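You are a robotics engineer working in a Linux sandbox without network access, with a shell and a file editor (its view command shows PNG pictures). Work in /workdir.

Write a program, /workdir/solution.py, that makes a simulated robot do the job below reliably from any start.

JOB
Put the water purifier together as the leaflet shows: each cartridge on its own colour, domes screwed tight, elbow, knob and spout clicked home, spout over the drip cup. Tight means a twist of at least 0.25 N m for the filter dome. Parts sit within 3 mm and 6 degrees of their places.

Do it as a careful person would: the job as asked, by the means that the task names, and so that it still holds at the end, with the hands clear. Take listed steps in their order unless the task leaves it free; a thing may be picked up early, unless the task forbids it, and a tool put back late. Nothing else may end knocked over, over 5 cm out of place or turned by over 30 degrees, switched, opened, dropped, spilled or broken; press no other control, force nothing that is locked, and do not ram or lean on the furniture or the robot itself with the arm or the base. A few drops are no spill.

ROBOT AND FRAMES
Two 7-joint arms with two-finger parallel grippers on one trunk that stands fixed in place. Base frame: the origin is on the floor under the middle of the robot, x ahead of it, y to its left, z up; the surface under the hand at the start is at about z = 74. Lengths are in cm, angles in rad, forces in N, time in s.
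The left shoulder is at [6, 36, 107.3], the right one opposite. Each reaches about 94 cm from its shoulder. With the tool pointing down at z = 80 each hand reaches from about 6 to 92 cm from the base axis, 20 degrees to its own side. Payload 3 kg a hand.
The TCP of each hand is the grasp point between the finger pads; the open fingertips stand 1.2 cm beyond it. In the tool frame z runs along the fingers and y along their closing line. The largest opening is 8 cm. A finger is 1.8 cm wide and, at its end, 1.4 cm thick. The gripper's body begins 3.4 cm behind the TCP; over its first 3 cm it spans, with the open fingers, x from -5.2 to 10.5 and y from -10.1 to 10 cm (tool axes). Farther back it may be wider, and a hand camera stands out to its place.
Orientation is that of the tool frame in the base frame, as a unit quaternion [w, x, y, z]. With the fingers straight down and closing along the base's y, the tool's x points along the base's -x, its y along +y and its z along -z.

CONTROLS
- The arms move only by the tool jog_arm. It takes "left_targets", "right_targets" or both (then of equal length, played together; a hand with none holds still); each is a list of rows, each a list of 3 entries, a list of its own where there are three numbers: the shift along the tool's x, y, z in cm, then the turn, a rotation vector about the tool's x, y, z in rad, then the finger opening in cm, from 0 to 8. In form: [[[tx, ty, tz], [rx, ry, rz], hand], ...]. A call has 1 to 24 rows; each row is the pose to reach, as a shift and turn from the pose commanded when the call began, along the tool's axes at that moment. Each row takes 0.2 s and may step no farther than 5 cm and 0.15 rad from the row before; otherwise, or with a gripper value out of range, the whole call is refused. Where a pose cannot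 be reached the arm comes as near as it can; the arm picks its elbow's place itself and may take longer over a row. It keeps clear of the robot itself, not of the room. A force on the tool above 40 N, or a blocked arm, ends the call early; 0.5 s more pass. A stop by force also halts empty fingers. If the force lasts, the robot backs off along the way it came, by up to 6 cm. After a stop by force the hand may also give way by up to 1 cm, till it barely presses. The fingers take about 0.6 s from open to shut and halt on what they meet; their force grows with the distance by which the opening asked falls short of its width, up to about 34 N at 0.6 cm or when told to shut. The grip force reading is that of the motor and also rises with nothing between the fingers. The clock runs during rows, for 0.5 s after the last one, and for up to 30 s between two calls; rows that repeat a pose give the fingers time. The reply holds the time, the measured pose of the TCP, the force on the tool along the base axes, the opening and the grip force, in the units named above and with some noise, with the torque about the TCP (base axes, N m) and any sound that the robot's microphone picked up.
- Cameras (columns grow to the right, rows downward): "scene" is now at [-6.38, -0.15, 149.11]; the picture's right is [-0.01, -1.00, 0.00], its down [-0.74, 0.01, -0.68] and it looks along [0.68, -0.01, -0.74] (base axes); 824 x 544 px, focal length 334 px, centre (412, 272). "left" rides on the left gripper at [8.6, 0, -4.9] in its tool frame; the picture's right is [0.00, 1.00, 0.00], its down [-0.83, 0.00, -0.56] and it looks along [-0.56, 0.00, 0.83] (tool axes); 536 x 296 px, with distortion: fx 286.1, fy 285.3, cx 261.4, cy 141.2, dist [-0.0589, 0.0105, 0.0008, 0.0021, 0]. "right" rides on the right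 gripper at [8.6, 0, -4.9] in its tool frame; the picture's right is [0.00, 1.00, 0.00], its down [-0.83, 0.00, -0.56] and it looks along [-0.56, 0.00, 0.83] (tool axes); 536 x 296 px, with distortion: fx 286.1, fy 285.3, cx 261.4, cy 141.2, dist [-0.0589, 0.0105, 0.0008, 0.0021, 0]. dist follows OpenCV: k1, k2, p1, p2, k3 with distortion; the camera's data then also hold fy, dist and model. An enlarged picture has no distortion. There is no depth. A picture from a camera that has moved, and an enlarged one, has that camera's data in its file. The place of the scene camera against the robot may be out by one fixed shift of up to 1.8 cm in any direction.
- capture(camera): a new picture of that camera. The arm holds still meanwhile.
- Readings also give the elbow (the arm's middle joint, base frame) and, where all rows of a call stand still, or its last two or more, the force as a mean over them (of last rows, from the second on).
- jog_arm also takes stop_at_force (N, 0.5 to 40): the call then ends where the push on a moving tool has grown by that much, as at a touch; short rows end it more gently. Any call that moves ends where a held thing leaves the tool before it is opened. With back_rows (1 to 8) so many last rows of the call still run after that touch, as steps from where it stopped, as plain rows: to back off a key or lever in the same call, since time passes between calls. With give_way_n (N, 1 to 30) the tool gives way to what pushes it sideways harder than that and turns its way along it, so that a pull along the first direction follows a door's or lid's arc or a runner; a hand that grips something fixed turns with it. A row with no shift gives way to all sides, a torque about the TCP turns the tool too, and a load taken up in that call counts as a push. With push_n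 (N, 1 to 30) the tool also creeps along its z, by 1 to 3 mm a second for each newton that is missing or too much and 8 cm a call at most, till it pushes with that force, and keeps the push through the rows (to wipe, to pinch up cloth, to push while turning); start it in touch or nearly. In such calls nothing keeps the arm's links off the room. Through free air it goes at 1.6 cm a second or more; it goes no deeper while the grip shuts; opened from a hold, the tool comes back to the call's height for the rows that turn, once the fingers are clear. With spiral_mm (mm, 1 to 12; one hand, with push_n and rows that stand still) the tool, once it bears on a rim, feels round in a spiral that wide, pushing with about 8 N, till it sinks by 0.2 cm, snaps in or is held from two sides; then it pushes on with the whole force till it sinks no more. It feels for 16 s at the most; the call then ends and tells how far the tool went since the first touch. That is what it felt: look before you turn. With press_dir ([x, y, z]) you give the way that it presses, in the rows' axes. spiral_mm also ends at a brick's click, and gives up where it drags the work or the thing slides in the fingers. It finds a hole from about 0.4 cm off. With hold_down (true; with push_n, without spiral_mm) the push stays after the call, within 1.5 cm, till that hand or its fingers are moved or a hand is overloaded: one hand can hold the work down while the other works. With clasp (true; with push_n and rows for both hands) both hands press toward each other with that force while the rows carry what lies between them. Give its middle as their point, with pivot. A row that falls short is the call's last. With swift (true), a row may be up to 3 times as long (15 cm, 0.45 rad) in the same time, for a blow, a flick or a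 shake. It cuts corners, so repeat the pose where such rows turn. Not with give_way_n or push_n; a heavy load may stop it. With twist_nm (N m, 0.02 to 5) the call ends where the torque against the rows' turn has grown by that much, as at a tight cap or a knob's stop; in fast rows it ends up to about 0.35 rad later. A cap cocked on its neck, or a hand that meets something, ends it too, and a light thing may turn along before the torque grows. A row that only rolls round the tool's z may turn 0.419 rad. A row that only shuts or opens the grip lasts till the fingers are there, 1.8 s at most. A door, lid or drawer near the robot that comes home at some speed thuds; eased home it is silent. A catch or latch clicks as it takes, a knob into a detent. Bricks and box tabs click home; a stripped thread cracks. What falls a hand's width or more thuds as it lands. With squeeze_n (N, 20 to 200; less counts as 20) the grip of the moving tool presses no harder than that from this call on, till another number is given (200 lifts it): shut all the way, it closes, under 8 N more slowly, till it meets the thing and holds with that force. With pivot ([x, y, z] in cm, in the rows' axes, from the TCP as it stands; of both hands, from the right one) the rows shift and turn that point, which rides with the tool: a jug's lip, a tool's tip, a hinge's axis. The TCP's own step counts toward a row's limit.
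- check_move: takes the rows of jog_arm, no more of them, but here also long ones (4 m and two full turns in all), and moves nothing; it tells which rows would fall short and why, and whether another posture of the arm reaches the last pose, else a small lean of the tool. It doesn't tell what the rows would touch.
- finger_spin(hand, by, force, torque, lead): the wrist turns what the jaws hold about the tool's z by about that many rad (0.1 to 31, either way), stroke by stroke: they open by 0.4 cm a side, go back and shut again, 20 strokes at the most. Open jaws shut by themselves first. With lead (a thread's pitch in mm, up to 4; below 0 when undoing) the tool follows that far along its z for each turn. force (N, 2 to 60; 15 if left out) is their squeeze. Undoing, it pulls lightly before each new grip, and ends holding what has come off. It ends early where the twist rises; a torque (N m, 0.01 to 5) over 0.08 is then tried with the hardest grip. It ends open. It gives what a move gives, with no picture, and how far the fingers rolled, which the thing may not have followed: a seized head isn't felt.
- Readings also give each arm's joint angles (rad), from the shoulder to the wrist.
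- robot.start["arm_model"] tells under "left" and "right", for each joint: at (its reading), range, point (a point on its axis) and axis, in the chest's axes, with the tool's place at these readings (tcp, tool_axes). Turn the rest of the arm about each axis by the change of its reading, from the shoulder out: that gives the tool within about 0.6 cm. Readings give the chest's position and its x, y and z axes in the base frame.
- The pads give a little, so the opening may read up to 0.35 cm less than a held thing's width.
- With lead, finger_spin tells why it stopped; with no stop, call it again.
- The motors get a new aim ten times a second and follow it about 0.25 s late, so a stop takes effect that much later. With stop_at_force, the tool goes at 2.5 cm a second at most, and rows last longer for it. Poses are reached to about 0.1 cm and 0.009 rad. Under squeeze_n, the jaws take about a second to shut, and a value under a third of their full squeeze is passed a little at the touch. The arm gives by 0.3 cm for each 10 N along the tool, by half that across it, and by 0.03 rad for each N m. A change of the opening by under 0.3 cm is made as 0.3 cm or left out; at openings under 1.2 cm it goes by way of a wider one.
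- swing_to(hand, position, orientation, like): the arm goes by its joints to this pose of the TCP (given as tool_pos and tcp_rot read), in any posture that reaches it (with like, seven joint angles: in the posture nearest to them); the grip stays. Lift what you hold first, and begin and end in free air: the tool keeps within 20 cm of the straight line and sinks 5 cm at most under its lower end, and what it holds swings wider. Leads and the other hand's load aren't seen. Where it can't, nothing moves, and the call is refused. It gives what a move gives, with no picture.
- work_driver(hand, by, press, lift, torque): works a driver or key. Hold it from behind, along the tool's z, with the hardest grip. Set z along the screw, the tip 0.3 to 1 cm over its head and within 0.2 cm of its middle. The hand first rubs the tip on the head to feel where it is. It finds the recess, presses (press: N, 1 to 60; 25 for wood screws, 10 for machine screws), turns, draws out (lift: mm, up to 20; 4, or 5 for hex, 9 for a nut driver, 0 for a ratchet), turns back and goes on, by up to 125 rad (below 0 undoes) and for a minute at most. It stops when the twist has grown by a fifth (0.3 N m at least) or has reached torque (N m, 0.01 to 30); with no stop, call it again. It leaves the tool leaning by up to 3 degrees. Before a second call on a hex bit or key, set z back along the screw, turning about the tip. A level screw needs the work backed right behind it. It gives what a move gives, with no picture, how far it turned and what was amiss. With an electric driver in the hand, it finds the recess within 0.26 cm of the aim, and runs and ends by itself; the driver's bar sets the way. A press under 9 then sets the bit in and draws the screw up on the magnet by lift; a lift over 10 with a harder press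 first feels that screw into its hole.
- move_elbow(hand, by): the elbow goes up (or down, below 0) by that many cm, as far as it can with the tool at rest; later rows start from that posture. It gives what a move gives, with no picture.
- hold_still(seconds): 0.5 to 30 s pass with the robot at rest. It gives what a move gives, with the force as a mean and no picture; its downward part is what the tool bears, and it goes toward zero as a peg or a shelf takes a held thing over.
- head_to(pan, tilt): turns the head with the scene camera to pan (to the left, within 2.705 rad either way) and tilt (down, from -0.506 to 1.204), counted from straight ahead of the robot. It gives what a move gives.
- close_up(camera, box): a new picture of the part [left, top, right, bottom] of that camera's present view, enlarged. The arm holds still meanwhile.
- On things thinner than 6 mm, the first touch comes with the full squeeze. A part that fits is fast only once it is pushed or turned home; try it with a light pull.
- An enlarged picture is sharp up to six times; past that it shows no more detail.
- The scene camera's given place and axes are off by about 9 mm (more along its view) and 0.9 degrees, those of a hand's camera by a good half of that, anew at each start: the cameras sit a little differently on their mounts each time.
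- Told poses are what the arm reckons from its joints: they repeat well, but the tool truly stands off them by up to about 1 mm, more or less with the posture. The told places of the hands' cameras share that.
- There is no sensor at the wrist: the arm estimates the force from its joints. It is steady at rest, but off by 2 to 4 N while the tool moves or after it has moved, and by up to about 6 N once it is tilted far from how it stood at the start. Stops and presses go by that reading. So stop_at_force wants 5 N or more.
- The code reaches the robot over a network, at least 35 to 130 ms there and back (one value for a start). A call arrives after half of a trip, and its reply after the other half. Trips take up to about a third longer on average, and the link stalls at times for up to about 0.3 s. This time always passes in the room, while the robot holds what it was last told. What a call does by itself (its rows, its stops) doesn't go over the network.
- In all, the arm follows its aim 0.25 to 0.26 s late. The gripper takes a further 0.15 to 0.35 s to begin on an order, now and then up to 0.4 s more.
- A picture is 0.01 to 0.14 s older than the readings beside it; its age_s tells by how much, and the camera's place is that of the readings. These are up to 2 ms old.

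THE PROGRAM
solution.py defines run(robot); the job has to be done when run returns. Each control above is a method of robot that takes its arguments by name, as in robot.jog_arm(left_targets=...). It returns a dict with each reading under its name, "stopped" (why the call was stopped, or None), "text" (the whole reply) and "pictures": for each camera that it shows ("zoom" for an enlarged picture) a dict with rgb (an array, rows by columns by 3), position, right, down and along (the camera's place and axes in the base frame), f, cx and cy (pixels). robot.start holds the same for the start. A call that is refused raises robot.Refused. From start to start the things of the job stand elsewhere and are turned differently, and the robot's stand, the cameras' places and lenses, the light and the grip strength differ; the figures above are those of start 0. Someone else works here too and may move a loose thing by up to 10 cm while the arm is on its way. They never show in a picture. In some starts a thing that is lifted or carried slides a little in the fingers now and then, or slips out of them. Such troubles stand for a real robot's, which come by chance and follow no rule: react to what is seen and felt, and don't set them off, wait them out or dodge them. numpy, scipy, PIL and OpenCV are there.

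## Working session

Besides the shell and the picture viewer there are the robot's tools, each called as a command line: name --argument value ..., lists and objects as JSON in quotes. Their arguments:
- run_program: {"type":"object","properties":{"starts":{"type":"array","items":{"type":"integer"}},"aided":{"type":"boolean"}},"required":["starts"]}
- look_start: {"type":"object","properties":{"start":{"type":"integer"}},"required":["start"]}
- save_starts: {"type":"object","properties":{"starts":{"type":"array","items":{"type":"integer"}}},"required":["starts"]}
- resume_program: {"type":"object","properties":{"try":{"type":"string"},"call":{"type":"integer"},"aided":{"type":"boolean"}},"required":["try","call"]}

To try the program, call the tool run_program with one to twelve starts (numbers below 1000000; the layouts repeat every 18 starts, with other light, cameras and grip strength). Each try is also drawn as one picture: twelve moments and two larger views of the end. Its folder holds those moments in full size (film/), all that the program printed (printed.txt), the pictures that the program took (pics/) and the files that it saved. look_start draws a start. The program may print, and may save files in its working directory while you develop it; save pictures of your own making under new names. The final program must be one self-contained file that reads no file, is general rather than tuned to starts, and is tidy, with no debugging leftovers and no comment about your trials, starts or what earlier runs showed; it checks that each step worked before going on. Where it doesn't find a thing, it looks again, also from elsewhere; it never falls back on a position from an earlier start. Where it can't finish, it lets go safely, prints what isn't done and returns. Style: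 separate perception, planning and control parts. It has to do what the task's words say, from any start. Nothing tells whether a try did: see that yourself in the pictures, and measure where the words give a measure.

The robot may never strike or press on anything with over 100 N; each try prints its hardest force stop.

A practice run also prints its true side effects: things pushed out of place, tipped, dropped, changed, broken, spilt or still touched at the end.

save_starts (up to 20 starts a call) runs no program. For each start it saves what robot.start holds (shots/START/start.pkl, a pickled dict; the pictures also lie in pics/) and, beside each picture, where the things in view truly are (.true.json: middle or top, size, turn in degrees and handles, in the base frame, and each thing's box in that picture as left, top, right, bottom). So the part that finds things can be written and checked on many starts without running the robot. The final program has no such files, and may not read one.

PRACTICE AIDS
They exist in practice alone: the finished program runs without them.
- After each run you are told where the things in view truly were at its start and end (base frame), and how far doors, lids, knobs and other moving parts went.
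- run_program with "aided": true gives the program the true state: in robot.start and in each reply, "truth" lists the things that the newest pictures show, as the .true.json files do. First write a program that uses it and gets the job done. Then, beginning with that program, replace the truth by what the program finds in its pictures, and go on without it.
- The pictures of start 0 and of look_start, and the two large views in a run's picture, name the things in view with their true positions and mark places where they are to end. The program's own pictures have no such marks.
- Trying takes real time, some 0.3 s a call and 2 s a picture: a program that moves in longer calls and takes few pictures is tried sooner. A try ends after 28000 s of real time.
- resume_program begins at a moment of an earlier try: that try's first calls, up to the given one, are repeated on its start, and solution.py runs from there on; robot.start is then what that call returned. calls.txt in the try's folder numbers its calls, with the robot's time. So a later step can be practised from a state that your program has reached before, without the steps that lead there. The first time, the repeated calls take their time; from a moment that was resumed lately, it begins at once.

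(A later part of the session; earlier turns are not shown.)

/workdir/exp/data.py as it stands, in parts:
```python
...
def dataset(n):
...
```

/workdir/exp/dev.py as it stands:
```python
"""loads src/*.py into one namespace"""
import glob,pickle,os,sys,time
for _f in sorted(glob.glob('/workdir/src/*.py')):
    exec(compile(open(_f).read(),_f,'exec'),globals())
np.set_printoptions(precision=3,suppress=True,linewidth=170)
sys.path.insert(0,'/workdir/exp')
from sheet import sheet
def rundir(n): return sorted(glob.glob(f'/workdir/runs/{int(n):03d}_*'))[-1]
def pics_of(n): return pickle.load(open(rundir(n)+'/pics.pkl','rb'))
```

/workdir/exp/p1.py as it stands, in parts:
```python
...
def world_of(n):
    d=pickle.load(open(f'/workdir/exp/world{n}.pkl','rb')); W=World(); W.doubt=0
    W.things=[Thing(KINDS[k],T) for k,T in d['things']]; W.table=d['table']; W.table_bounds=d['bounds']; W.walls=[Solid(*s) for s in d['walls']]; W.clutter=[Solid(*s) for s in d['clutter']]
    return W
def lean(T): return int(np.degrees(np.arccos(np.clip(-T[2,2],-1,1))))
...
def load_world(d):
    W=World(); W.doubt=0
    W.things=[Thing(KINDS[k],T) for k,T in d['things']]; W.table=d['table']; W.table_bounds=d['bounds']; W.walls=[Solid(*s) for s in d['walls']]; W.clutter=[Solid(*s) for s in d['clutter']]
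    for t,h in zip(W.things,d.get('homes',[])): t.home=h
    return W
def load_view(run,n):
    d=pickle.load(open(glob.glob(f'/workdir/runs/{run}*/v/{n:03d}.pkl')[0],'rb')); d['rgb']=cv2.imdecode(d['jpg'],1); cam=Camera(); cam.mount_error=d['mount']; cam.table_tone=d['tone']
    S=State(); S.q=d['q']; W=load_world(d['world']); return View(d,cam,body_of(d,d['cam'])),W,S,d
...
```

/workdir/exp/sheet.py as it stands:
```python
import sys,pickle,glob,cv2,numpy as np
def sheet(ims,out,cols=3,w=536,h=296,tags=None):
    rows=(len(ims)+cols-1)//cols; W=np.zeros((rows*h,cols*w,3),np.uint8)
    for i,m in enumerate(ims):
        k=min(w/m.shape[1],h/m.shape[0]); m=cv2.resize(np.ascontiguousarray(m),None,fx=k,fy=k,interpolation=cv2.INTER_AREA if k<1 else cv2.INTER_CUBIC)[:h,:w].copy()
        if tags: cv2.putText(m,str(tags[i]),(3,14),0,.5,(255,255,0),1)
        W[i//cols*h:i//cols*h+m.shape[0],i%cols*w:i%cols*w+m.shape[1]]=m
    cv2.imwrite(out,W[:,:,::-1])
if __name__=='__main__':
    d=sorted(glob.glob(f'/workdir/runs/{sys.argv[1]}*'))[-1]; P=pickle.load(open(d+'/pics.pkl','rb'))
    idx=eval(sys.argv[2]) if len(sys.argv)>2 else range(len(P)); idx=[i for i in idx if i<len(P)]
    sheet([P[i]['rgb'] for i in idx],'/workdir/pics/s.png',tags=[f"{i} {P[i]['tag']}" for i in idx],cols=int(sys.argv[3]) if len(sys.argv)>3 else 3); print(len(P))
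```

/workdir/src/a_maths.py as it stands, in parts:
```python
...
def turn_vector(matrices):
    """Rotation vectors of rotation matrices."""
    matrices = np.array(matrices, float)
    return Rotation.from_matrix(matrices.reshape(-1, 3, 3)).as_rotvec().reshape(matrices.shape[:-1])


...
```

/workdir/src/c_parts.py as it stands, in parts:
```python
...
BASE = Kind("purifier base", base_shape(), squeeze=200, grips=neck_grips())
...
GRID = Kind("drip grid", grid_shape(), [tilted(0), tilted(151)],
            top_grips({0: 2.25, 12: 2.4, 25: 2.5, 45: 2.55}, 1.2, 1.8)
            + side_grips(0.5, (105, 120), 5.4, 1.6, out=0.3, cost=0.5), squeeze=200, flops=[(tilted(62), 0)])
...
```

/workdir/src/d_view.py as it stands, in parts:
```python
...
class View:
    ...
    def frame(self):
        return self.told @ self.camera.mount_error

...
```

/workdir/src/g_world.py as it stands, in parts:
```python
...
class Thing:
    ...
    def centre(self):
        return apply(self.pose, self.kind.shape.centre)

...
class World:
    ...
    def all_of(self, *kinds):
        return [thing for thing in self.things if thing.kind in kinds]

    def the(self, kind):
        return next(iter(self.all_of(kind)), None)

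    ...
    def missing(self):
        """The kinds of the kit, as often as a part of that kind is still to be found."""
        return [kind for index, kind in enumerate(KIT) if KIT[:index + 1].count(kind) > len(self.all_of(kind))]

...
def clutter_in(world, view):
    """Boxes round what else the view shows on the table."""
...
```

View /workdir/pics/s.png

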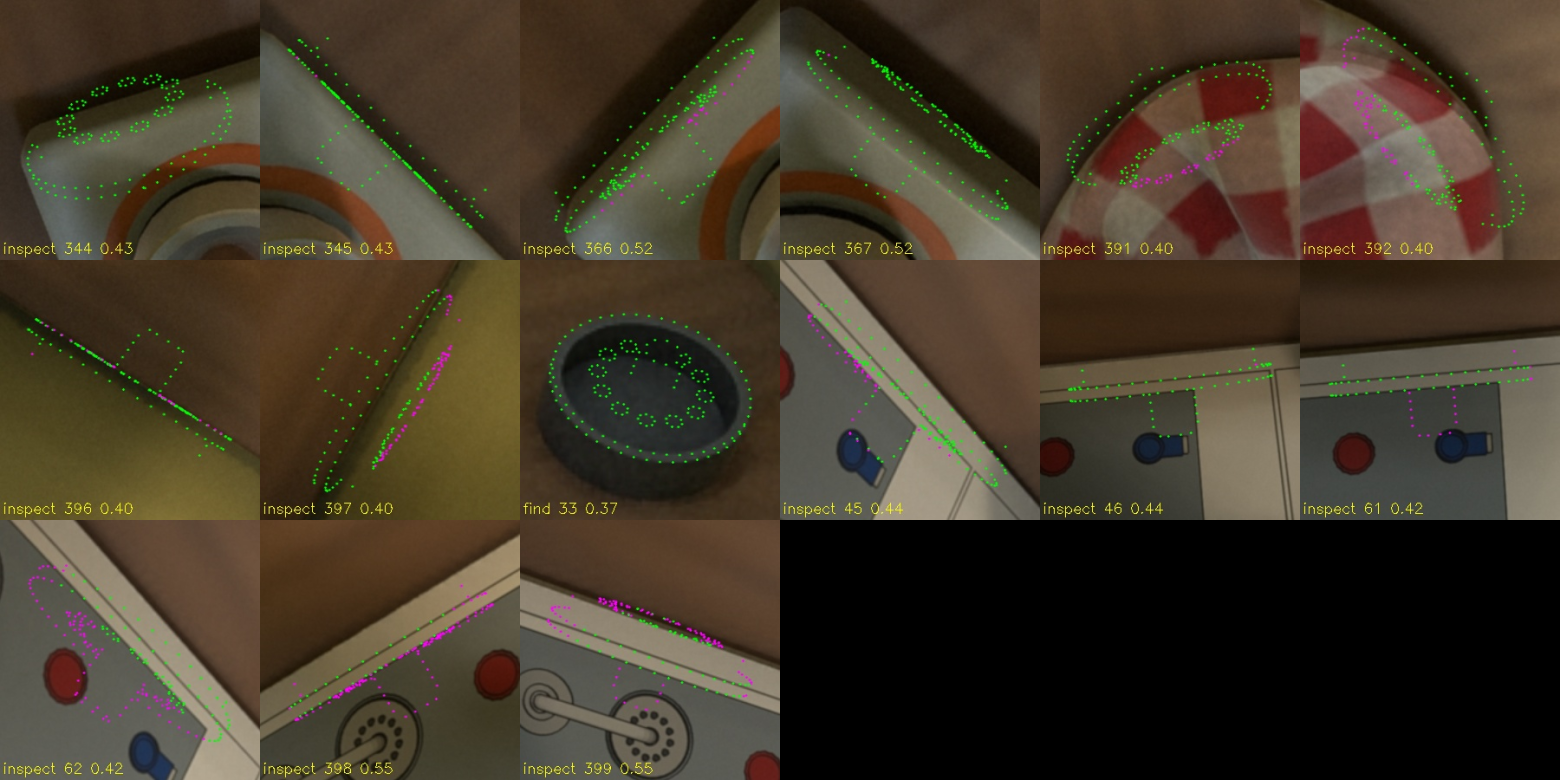

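```bash
cd /workdir/exp; export OMP_NUM_THREADS=1 OPENBLAS_NUM_THREADS=1; cat > g1.py <<'E'
from p1 import *
for n in range(18):
    W=world_of(n); print(n,[ (t.centre.round(1).tolist(),180-lean(t.pose)) for t in W.all_of(GRID)],[k.name for k in W.missing()], 'base',W.the(BASE).centre.round()[:2])
E
python3 g1.py; cat data.py | head -40; ls ../shots/1/pics; python3 -c "
import json
for c in ('left','right'):
    import glob
    for f in glob.glob('/workdir/shots/1/pics/*%s.true.json'%c):
        print([ (t['name'],t['centre']) for t in json.load(open(f)) if 'grid' in t['name']])
"
```

```text
0 [([69.9, -38.9, 75.1], 1)] [] base [73. -6.]
1 [] ['stopper', 'drip grid'] base [ 52. -32.]
2 [([38.5, -50.3, 75.1], 1)] [] base [ 67. -19.]
3 [([46.0, -43.8, 75.1], 1)] [] base [ 56. -10.]
4 [([41.2, -58.2, 75.1], 1)] [] base [ 63. -27.]
5 [([47.2, -55.5, 75.1], 1)] [] base [ 57. -22.]
6 [([37.6, -58.6, 75.1], 1)] [] base [ 62. -28.]
7 [([33.7, -53.4, 75.1], 1)] [] base [ 57. -23.]
8 [([60.8, -33.9, 75.1], 1)] [] base [73.  4.]
9 [([57.8, -37.2, 75.1], 1)] [] base [65. -1.]
10 [([60.1, -40.5, 75.1], 1)] [] base [ 60. -19.]
11 [([68.7, -50.5, 75.1], 1)] [] base [ 73. -22.]
12 [([57.8, -40.4, 75.1], 1)] [] base [60. -3.]
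13 [([25.7, -63.2, 75.1], 0)] [] base [ 50. -35.]
14 [([35.9, -55.0, 75.1], 1)] [] base [ 60. -24.]
15 [([36.3, -59.3, 75.1], 1)] ['stopper'] base [ 58. -25.]
16 [([69.8, -51.9, 75.1], 1)] [] base [ 65. -16.]
17 [([45.5, -55.6, 75.1], 1)] [] base [ 69. -21.]
from dev import *
def dataset(n):
    "layout n (0..17): scene picture, tiles, hand pictures, truth list"
    d=glob.glob(f'/workdir/runs/01[34]_start{n+18}')[0]; P=pickle.load(open(d+'/pics.pkl','rb')); T={}
    import json
    al=[t for p in P for t in (p['truth'] or [])]
    for c in ['scene','left','right']: al+=json.load(open(f'/workdir/shots/{n}/pics/000_{c}.true.json'))['things']
    for t in al:
        if not any(k[0]==t['name'] and norm(np.subtract(k[1],t['centre']))<1.5 for k in T): T[(t['name'],tuple(t['centre']))]=t
    return P[0],[p for p in P if p['tag']=='tile'],{p['cam']:p for p in P if p['tag']=='hand'},list(T.values())
def shrink(p,k):
    m=cv2.resize(p['rgb'],None,fx=k,fy=k,interpolation=cv2.INTER_AREA); return dict(p,rgb=m,f=p['f']*k,cx=p['cx']*k,cy=p['cy']*k)
def draw(view,items,k=1,box=None,col=(0,255,0)):
    m=np.clip(view.rgb.astype(float)*200/np.percentile(view.rgb,98),0,255).astype(np.uint8); o=np.zeros(2)
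    if box is not None:
        x0,y0,x1,y1=[int(max(0,b)) for b in box]; m=m[y0:y1,x0:x1]; o=np.array([x0,y0])
    m=cv2.resize(m,None,fx=k,fy=k,interpolation=cv2.INTER_CUBIC)
    for sh,T in items:
        e=sh.outline(apply(inverse(T),view.eye)); uv,d=view.project(apply(T,e[:,:3]))
        for u in uv[(d>1)&(np.abs(uv)<9000).all(1)]: cv2.circle(m,tuple(np.round(((u-o+.5)*k-.5)*4).astype(int)),3,col,-1,cv2.LINE_AA,2)
    return m
_S=pickle.load(open('/workdir/shots/0/start.pkl','rb'))
ARMS={h:Arm(_S['arm_model'][h],pose((0,0,107.3)),EY*(-1 if h=='left' else 1)) for h in HANDS}
def body_of(p,cam):
    out=[]
    for h in HANDS:
        if h==cam: out+=finger_solids(p['tool'][h],p['width'][h])
        elif 'q' in p: out+=ARMS[h].body(p['q'][h],p['width'][h])
    return out
000_left.json
000_left.png
000_left.true.json
000_right.json
000_right.png
000_right.true.json
000_scene.json
000_scene.png
000_scene.true.jsonTraceback (most recent call last):
  File "<string>", line 6, in <module>
    print([ (t['name'],t['centre']) for t in json.load(open(f)) if 'grid' in t['name']])
                                                                             ~^^^^^^^^
TypeError: string indices must be integers, not 'str'
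```

View /workdir/runs/034_start55/film.png

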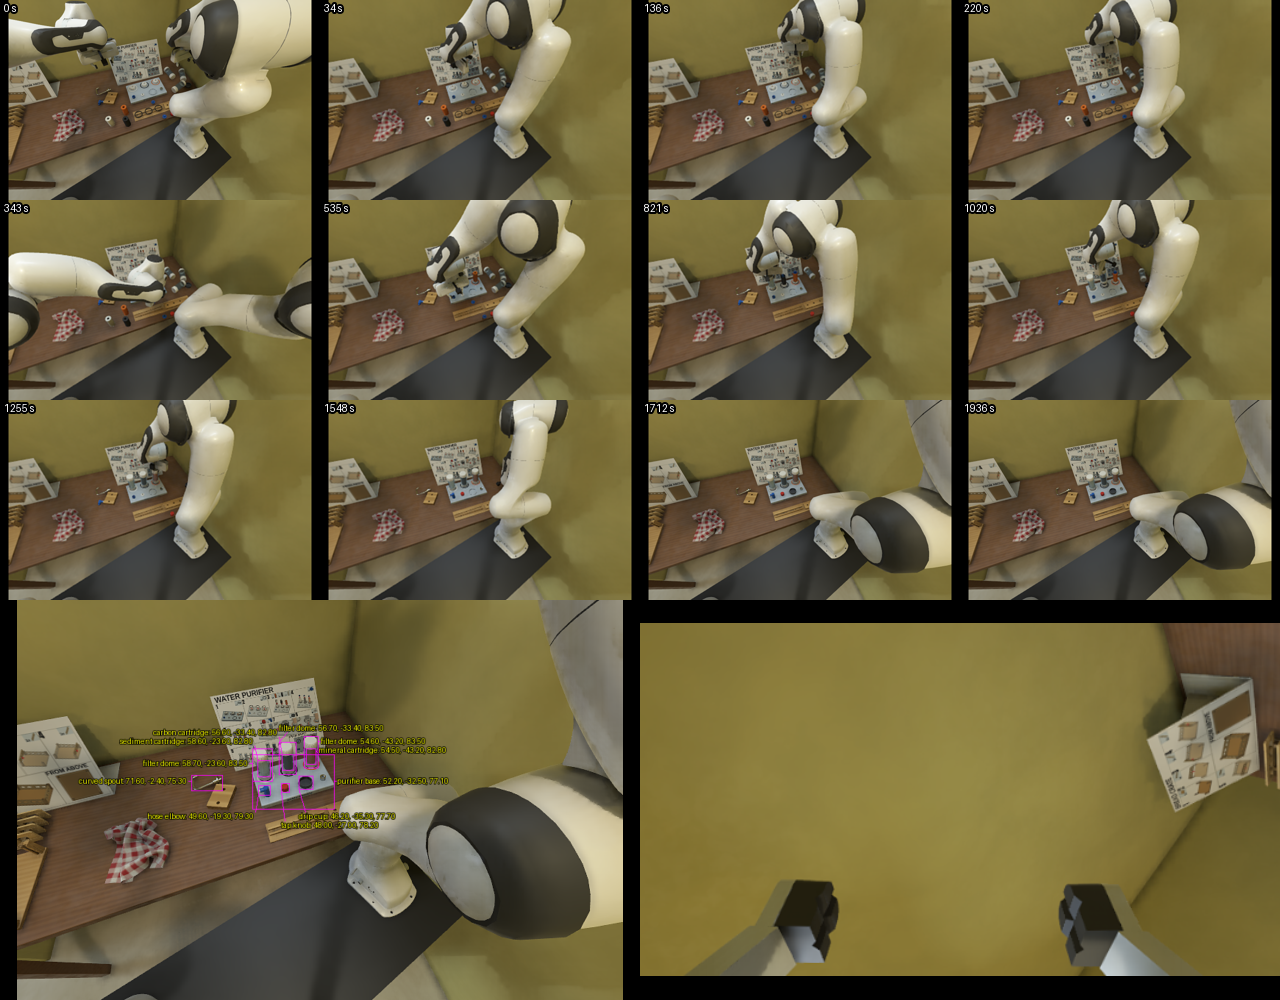

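```bash
cd /workdir/exp; export OMP_NUM_THREADS=1 OPENBLAS_NUM_THREADS=1; cat > g1.py <<'E'
from p1 import *
print([(t['name'],t['centre']) for t in dataset(1)[3] if 'grid' in t['name'] or 'stop' in t['name'] or 'cup' in t['name']])
for r in glob.glob('/workdir/runs/*_start37/world.pkl'):
    W=load_world(pickle.load(open(r,'rb'))); print(r,[t.centre.round(1) for t in W.all_of(GRID)], W.table_bounds, turn_vector(W.table[:3,:3]))
for run in ('034_start55','034_start70'):
    W=load_world(pickle.load(open(f'/workdir/runs/{run}/world.pkl','rb'))); print(W.table_bounds,turn_vector(W.table[:3,:3]), [(t.kind.name[-5:],t.centre.round()[:2].tolist()) for t in W.things])
E
python3 g1.py
```

```text
[('cartridge stopper', [23.4, -31.2, 75.3]), ('cartridge stopper', [38.5, -30.9, 75.3]), ('drip cup', [37.4, -65.7, 74.9])]
/workdir/runs/015_start37/world.pkl [array([ 32.6, -23.9,  76.6])] [[ 26.75 -60.  ]
 [ 96.    66.5 ]] [ 0.     0.    -0.212]
/workdir/runs/016_start37/world.pkl [] [[ 27.25 -59.25]
 [ 94.75  67.5 ]] [ 0.     0.    -0.228]
/workdir/runs/017_start37/world.pkl [array([ 33. , -24. ,  75.8])] [[ 27.   -61.25]
 [ 96.25  67.25]] [ 0.    0.   -0.22]
[[ 27.   -61.75]
 [ 96.5   66.75]] [ 0.     0.    -0.216] [(' base', [52.0, -32.0]), ('aflet', [74.0, -37.0]), ('board', [31.0, -35.0]), ('block', [59.0, -5.0]), ('ridge', [39.0, 2.0]), ('ridge', [32.0, -7.0]), ('ridge', [41.0, -10.0]), (' dome', [57.0, -60.0]), (' ring', [33.0, -24.0]), (' ring', [35.0, -17.0]), (' ring', [31.0, -31.0]), ('elbow', [60.0, 3.0]), ('opper', [23.0, -31.0]), ('opper', [39.0, -31.0]), ('spout', [72.0, -3.0]), (' dome', [40.0, -57.0]), (' dome', [49.0, -68.0]), ('opper', [21.0, -44.0]), ('knob', [22.0, -37.0]), ('p cup', [37.0, -66.0])]
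[[ 37.5  -59.75]
 [106.75  69.25]] [0.   0.   0.06] [(' base', [65.0, -16.0]), ('aflet', [93.0, -12.0]), ('board', [49.0, -22.0]), ('block', [71.0, 8.0]), ('ridge', [47.0, 5.0]), ('ridge', [81.0, -13.0]), ('ridge', [46.0, 12.0]), (' dome', [89.0, -42.0]), (' ring', [48.0, -11.0]), (' ring', [49.0, -19.0]), (' ring', [48.0, -4.0]), ('opper', [81.0, -26.0]), ('opper', [44.0, -31.0]), ('opper', [62.0, -51.0]), ('knob', [78.0, -52.0]), ('spout', [67.0, 18.0]), (' dome', [76.0, -40.0]), (' dome', [64.0, -37.0]), ('elbow', [63.0, 1.0]), ('p cup', [47.0, -51.0]), (' grid', [87.0, -20.0])]
```

```bash
cd /workdir/exp; cat pv.py; cat > g1.py <<'E'
from p1 import *
for n in range(38,66):
    v,W,S,d=load_view('034_start55',n); a=np.array(d['along']); p=np.array(d['position']); c=p+a*(74-p[2])/a[2]
    print(n,d['cam'],p.round(),c.round()[:2],round(d['f']))
E
python3 g1.py
```

```text
"pv.py run n1,n2,.. : sheet of raw pictures"
import sys,glob,pickle,cv2,numpy as np
from sheet import sheet
ims=[]
for a in sys.argv[1:]:
    run,ns=a.split(':')
    for n in ns.split(','):
        d=pickle.load(open(glob.glob(f'/workdir/runs/{run}*/v/{int(n):03d}.pkl')[0],'rb')); m=cv2.imdecode(d['jpg'],1); cv2.putText(m,n,(3,20),0,.7,(255,255,0),2); ims.append(m)
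sheet(ims,'/workdir/pics/s.png',min(3,len(ims)),500,280)
38 right [ 58. -40. 100.] [ 77. -40.] 328
39 right [ 64. -20. 100.] [ 79. -29.] 318
40 right [ 58. -46. 100.] [ 73. -55.] 316
41 right [ 33. -59. 106.] [ 30. -59.] 266
42 right [ 29. -48. 100.] [ 26. -47.] 931
43 right [ 23. -32. 100.] [ 21. -32.] 897
44 right [ 30. -53.  96.] [ 38. -66.] 707
45 right [ 50. -65.  99.] [ 47. -60.] 655
46 right [ 57. -49. 100.] [ 75. -49.] 328
47 right [ 64. -17. 100.] [ 80. -26.] 317
48 right [ 43. -68. 105.] [ 50. -64.] 269
49 right [ 33.  -3. 100.] [51. -3.] 309
50 right [ 57. -32.  96.] [ 72. -32.] 650
51 right [ 64. -46.  96.] [ 64. -31.] 690
52 right [ 65. -37.  96.] [ 65. -22.] 558
53 right [ 52. -37.  93.] [ 75. -24.] 697
54 right [ 63. -23. 100.] [ 78. -32.] 317
55 right [ 58. -43. 100.] [ 74. -52.] 316
56 right [ 48. -69. 105.] [ 48. -61.] 272
57 right [ 64. -17. 100.] [ 80. -26.] 318
58 right [ 54. -29. 106.] [ 51. -31.] 266
59 right [ 59.  18. 100.] [68.  2.] 298
60 right [ 60. -37. 100.] [ 75. -46.] 317
61 left [ 41. -24.  96.] [ 26. -24.] 565
62 left [ 40. -11.  93.] [ 27. -34.] 635
63 left [ 40. -11.  93.] [ 27. -34.] 266
64 left [ 41. -19.  96.] [ 26. -23.] 737
65 left [ 41. -19.  85.] [ 34. -21.] 461
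```

```bash
cd /workdir/exp; python3 pv.py 034_start55:41,48,56,44,45,42 034_start70:44
```

```text
(no output)
```

View /workdir/pics/s.png

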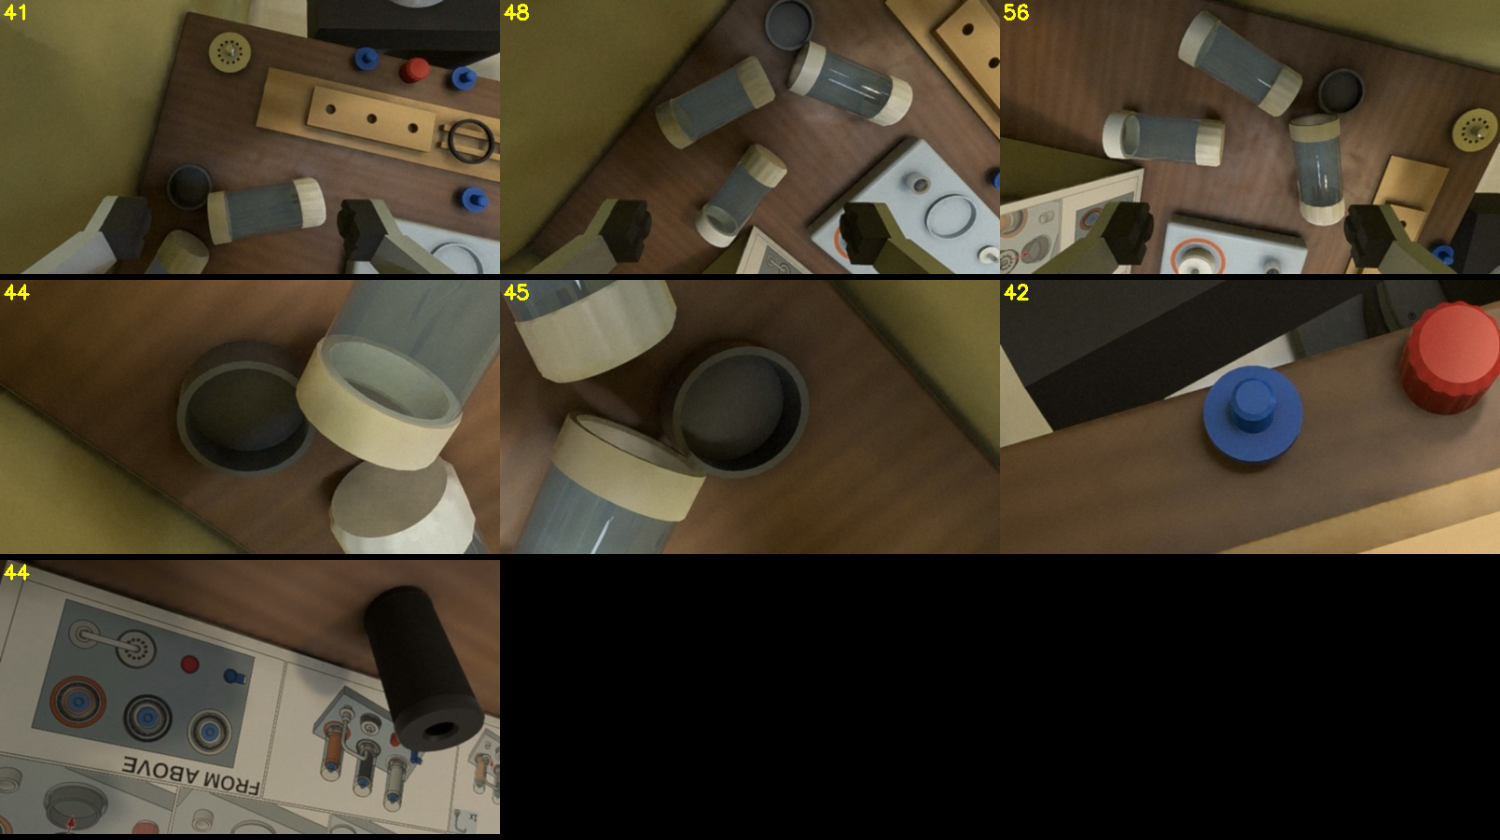

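```bash
cd /workdir/exp; export OMP_NUM_THREADS=1 OPENBLAS_NUM_THREADS=1; cat ../src/d_view.py | sed -n 1,177p; cat > g1.py <<'E'
from p1 import *
for n in (41,56):
    v,W,S,d=load_view('034_start55',n)
    print([(s.frame[:2,3].round(),s.half.round()) for s in clutter_in(W,v)])
E
python3 g1.py; cat all6.sh; ls
```

```text
# ======================================================================================
# Perception: pictures
# ======================================================================================

DEPTH_STEP = 4          # pixels to a cell of a view's depth map
DECK_TONE = (0.72, -0.58, 0.13)
EDGE_WAYS = 8           # directions that edges are sorted into


def tones_of(rgb):
    """Brightness, warmth and greenness of colours; light and exposure only shift them."""
    red, green, blue = np.moveaxis(np.log(np.asarray(rgb, np.float32) + 6), -1, 0)
    return np.stack([(red + green + blue) / 3, red - blue, green - 0.7 * red - 0.3 * blue], -1)


class Camera:
    """What has been learnt about one camera: how it sits on its mount and how it tints the table."""

    def __init__(self, shift=0.5, tilt=0.01):
        self.mount_error, self.mount_spread = np.eye(4), np.repeat([shift, tilt], 3)
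        self.table_tone = None


class View:
    """One picture, with its camera's pose and the robot's body as it stood then."""

    def __init__(self, picture, camera, body=()):
        self.camera = camera
        self.rgb = np.asarray(picture["rgb"])
        self.height, self.width = self.rgb.shape[:2]
        self.f, self.middle = picture["f"], np.array([picture["cx"], picture["cy"]]) - 0.5
        axes = np.column_stack([picture["right"], picture["down"], picture["along"]])
        self.told = pose(picture["position"], turn(turn_vector(axes)))
        smooth = cv2.GaussianBlur(self.rgb.astype(np.float32), (0, 0), 0.9)
        self.contrast = np.log(smooth + 0.25 * smooth.mean() + 4)
        self.tones = tones_of(smooth)
        self.depth = np.full((self.height // DEPTH_STEP + 1, self.width // DEPTH_STEP + 1), np.inf, np.float32)
        self.edge_maps, self.layers = {}, {}
        self.table_tone = self.gauged_tone()
        self.body_depth = self.depth.copy()
        self.body_depth, self.layers = self.cover(body).depth.copy(), {}

    def gauged_tone(self):
        """The tone that the table has at this picture's exposure."""
        tones, known = self.tones[::6, ::6].reshape(-1, 3), self.camera.table_tone
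        if known is None:
            return None
        for offset, least in (((0, 0, 0), 0.03), (DECK_TONE, 0.05)):
            alike = np.all(np.abs(tones - known - offset)[:, 1:] < (0.16, 0.03), 1)
            if alike.mean() > least:
                return np.float32([np.median(tones[alike, 0]) - offset[0], *known[1:]])
        return np.float32([tones[:, 0].mean() - 0.2, *known[1:]])

    def learn_table_tone(self, points):
        """Takes the commonest tone at the points for the table's."""
        tones, seen = self.tones_at(points)
        tones = tones[seen][spread_over(600, seen.sum())]
        alike = np.all(np.abs(tones[:, None] - tones) < (0.4, 0.12, 0.025), -1)
        self.table_tone = self.camera.table_tone = np.median(tones[alike[alike.sum(1).argmax()]], 0)

    @property
    def frame(self):
        return self.told @ self.camera.mount_error

    @property
    def eye(self):
        return self.frame[:3, 3]

    def scale_at(self, point):
        """Pixels to the centimetre."""
        return self.f / max(apply(inverse(self.frame), point)[2], 1.0)

    def project(self, points):
        """Pixels and depths of points."""
        local = apply(inverse(self.frame), points)
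        depth = np.maximum(local[..., 2], 1e-3)
        return local[..., :2] / depth[..., None] * self.f + self.middle, depth

    def cells(self, pixels, depth, slack=0.7):
        """Rows and columns of pixels, and whether a point at that depth shows there."""
        column, row = (np.clip(pixels[..., i] + 0.5, 0, top - 1).astype(np.int32)
                       for i, top in enumerate((self.width, self.height)))
        inside = (column > 1) & (column < self.width - 2) & (row > 1) & (row < self.height - 2) & (depth > 1)
        return row, column, inside & (depth < self.depth[row // DEPTH_STEP, column // DEPTH_STEP] + slack)

    def shows(self, points):
        return self.cells(*self.project(points))[2]

    def tones_at(self, points):
        """The tones where the points lie in the picture, and which of the points show."""
        row, column, seen = self.cells(*self.project(points))
        return self.tones[row, column], seen

    def edges(self):
        """For each pixel how clear an edge runs through it (0 to 255), and twice the angle across it."""
        stretch, shear = np.zeros((2, self.height, self.width), np.float32)
        for channel in cv2.split(self.contrast):
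            across, down = (cv2.Sobel(channel, cv2.CV_32F, *order, scale=1 / 8) for order in ((1, 0), (0, 1)))
            stretch += across * across - down * down
            shear += 2 * across * down
        strength = np.sqrt(np.hypot(stretch, shear))
        crest = strength >= 0.8 * cv2.dilate(strength, np.ones((3, 3), np.uint8))
        return (ramp(strength, 0.02, 0.07) * crest * 255).astype(np.uint8), np.arctan2(shear, stretch)

    def edge_map(self, reach):
        """For each direction and pixel, how clear an edge runs that way within so many pixels."""
        reach = int(np.clip(2 ** np.round(np.log2(max(reach, 1))), 1, 16))
        if reach not in self.edge_maps:
            clear, angle = self.edges
            disc = cv2.getStructuringElement(cv2.MORPH_ELLIPSE, (2 * (reach // 2) + 1,) * 2)
            maps = []
            for way in np.float32(np.arange(EDGE_WAYS) * 2 * np.pi / EDGE_WAYS):
                along = (clear * ramp(-np.cos(angle - way), 0.45, 0.85)).astype(np.uint8)
                near = cv2.dilate(along, disc)
                maps.append(cv2.addWeighted(cv2.blur(near, (reach // 2 * 2 + 1,) * 2), 0.7,
                                            cv2.blur(cv2.dilate(near, disc, iterations=2), (3, 3)), 0.3, 0))
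            self.edge_maps[reach] = np.stack(maps)
        return self.edge_maps[reach]

    def layer(self, solid):
        """The window of the depth map that a solid covers, and its depths there."""
        local = inverse(solid.frame) @ self.frame
        key = np.round(np.r_[local[:3].ravel(), solid.half], 3).tobytes()
        if key not in self.layers:
            axes = 2 if solid.half[2] else 3
            half = solid.half + solid.radius * (np.arange(3) < axes)
            pixels, depth = self.project(apply(solid.frame, half * np.array(list(itertools.product((-1, 1), repeat=3)))))
            limit = self.depth.shape[::-1]
            low, high = (np.clip(ends, 0, limit).astype(int)
                         for ends in (pixels.min(0) / DEPTH_STEP - 1, pixels.max(0) / DEPTH_STEP + 2))
            high = high if depth.max() > 0.01 else low
            u, v = np.meshgrid(*((np.arange(low[i], high[i]) * DEPTH_STEP + 1.5 - self.middle[i]) / self.f for i in (0, 1)))
            eye, rays = local[:3, 3], np.stack([u, v, np.ones_like(u)], -1) @ local[:3, :3].T + 1e-9
            first, second = (-half - eye) / rays, (half - eye) / rays
            enter, leave = np.minimum(first, second).max(-1), np.maximum(first, second).min(-1)
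            if solid.radius:
                a, b = np.sum(rays[..., :axes] ** 2, -1), rays[..., :axes] @ eye[:axes]
                root = np.sqrt(np.maximum(b * b - a * (eye[:axes] @ eye[:axes] - solid.radius ** 2), 0))
                enter, leave = np.maximum(enter, (-b - root) / a), np.minimum(leave, (-b + root) / a)
            self.layers[key] = (np.s_[low[1]:high[1], low[0]:high[0]],
                                np.where((enter < leave) & (enter > 0), enter, np.inf).astype(np.float32))
        return self.layers[key]

    def cover(self, solids=(), claimed=()):
        """From now on the robot and the solids hide what lies behind them, and claimed solids all that overlaps them."""
        self.depth[:] = self.body_depth
        for solid in solids:
            window, depths = self.layer(solid)
            np.minimum(self.depth[window], depths, out=self.depth[window])
        for solid in claimed:
            window, depths = self.layer(solid)
            self.depth[window][np.isfinite(depths)] = 0
        return self


def stitched(whole, tiles):
    """Enlarged pictures of one view joined into one, each brought to the exposure of the whole."""
    zoom = tiles[0]["f"] / whole["f"]
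    corners = np.array([[-tile["cx"], -tile["cy"]] for tile in tiles])
    origin = corners.min(0)
    width, height = (corners.max(0) - origin).astype(int) + tiles[0]["rgb"].shape[1::-1]

    def warped(picture, scale, border):
        shift = -origin - scale * np.array([picture["cx"], picture["cy"]]) + (scale - 1) / 2
        matrix = np.column_stack([np.eye(2) * scale, shift])
        return cv2.warpAffine(np.asarray(picture["rgb"]), matrix, (width, height), borderMode=border)

    joined = warped(whole, zoom, cv2.BORDER_REPLICATE)
    reference = joined.copy()
    for tile, corner in zip(tiles, corners):
        left, top = np.ceil(corner - origin).astype(int) + 2
        window = np.s_[top:top + tile["rgb"].shape[0] - 5, left:left + tile["rgb"].shape[1] - 5]
        part = warped(tile, tile["f"] / tiles[0]["f"], cv2.BORDER_REPLICATE)[window]
        gain = np.median((reference[window][::5, ::5].sum(-1) + 1.0) / (part[::5, ::5].sum(-1) + 1.0))
        joined[window] = cv2.convertScaleAbs(part, alpha=gain)
    return dict(tiles[0], rgb=joined, cx=-origin[0], cy=-origin[1])
[(array([ 20., -61.]), array([4., 6., 2.])), (array([ 40., -67.]), array([4., 4., 2.]))]
[(array([ 21., -59.]), array([6., 8., 2.])), (array([ 27., -65.]), array([2., 3., 2.])), (array([ 74., -56.]), array([6., 5., 2.])), (array([ 80., -57.]), array([1., 5., 2.]))]
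export OMP_NUM_THREADS=1 OPENBLAS_NUM_THREADS=1; cd /workdir/exp
python3 v6.py "range(0,18,2)" /workdir/pics/a.png > /tmp/a.txt 2>&1 &
python3 v6.py "range(1,18,2)" /workdir/pics/b.png > /tmp/b.txt 2>&1; wait; cat /tmp/a.txt /tmp/b.txt
__pycache__
all6.sh
b_shape_old.py
data.py
dev.py
ed.py
ex.py
fix.pkl
g1.py
ih.py
kin.py
lg.sh
lt.sh
m1.py
m2.pkl
m2.py
m3.py
m4.py
m5.py
m6.py
m7.py
m8.py
m9.py
main_drag.py
main_last.py
main_screw.py
main_settle.py
main_spin.py
main_spin2.py
main_spin3.py
main_survey.py
main_wall.py
map.py
meas.py
ms.py
old
p1.py
p2.py
pall.sh
pv.py
sheet.py
st.py
t1.py
t2.py
t3.py
t4.py
t5.py
t5s.py
t6.py
tones.pkl
top.py
v1.py
v2.py
v3.py
v4.py
v5.py
v6.py
v7.py
v8.py
v9.py
w1.py
w2.py
w3.py
w4.py
w5.py
w6.py
wl.py
world0.pkl
world1.pkl
world10.pkl
world11.pkl
world12.pkl
world13.pkl
world14.pkl
world15.pkl
world16.pkl
world17.pkl
world2.pkl
world3.pkl
world4.pkl
world5.pkl
world6.pkl
world7.pkl
world8.pkl
world9.pkl
```

```bash
cd /workdir; python3 - <<'E'
import re,glob,collections,numpy as np
D=collections.defaultdict(list)
for f in glob.glob('runs/0[23][4-8]_*/log.txt'):
    for l in open(f):
        m=re.match(r' *\d+ inspect #(\d+) (.*?) (\d\.\d\d) sh(\S+) sn(\S+) e(\d+) \[(.*)\] tilt (\d+)',l)
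        if m: D[m[2]].append((float(m[3])+float(m[5]),float(m[3]),float(m[4]),int(m[8]),f[5:16],m[1]))
for k,v in D.items():
    v.sort(); print(k,len(v),np.percentile([x[0] for x in v],[10,25,50,75]).round(2),' '.join('%.2f/t%d'%(x[0],x[3]) for x in v[:(100 if 'grid' in k else 9)]))
E
```

```text
spout 28 [1.55 1.59 1.62 1.64] 1.50/t99 1.51/t99 1.54/t99 1.55/t99 1.58/t0 1.58/t99 1.58/t99 1.59/t11 1.59/t99
filter dome 97 [1.08 1.15 1.2  1.26] 0.34/t1 0.42/t91 0.94/t91 0.99/t90 1.00/t91 1.03/t0 1.05/t0 1.05/t0 1.07/t91
stopper 63 [1.35 1.54 1.62 1.65] 0.24/t179 1.24/t1 1.29/t1 1.30/t1 1.32/t1 1.33/t1 1.34/t1 1.41/t1 1.44/t1
drip cup 13 [1.25 1.43 1.51 1.54] 1.15/t1 1.21/t0 1.42/t0 1.43/t0 1.43/t0 1.49/t0 1.51/t0 1.51/t0 1.51/t0
drip grid 45 [0.74 0.95 1.09 1.3 ] 0.45/t28 0.46/t31 0.67/t108 0.71/t37 0.73/t57 0.75/t142 0.77/t58 0.78/t125 0.80/t65 0.89/t66 0.92/t69 0.95/t39 0.97/t52 0.99/t49 0.99/t57 1.01/t97 1.03/t96 1.04/t97 1.06/t129 1.06/t96 1.08/t96 1.08/t97 1.09/t48 1.10/t130 1.14/t55 1.15/t76 1.19/t54 1.20/t129 1.21/t54 1.24/t59 1.27/t56 1.27/t56 1.28/t0 1.30/t61 1.30/t60 1.34/t60 1.40/t1 1.45/t58 1.50/t1 1.51/t1 1.54/t0 1.62/t0 1.67/t0 1.69/t0 1.69/t0
sealing ring 50 [1.38 1.54 1.65 1.69] 1.04/t1 1.22/t3 1.22/t2 1.32/t3 1.36/t2 1.38/t1 1.41/t1 1.48/t1 1.51/t0
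white cartridge 18 [0.89 1.15 1.27 1.39] 0.34/t15 0.49/t74 1.06/t90 1.14/t89 1.14/t90 1.19/t1 1.22/t1 1.22/t0 1.24/t1
black cartridge 14 [1.48 1.51 1.58 1.62] 1.30/t0 1.47/t0 1.49/t0 1.50/t0 1.54/t1 1.56/t0 1.57/t0 1.58/t0 1.58/t1
orange cartridge 12 [1.31 1.5  1.54 1.61] 1.18/t1 1.29/t1 1.48/t1 1.50/t0 1.50/t0 1.51/t1 1.57/t0 1.57/t0 1.59/t0
knob 42 [1.22 1.35 1.41 1.46] 0.22/t0 0.22/t90 1.13/t1 1.21/t20 1.22/t1 1.25/t1 1.28/t1 1.33/t1 1.34/t1
hose elbow 27 [1.43 1.48 1.55 1.58] 1.37/t90 1.39/t90 1.41/t89 1.45/t1 1.45/t0 1.45/t90 1.47/t0 1.49/t90 1.50/t89
```

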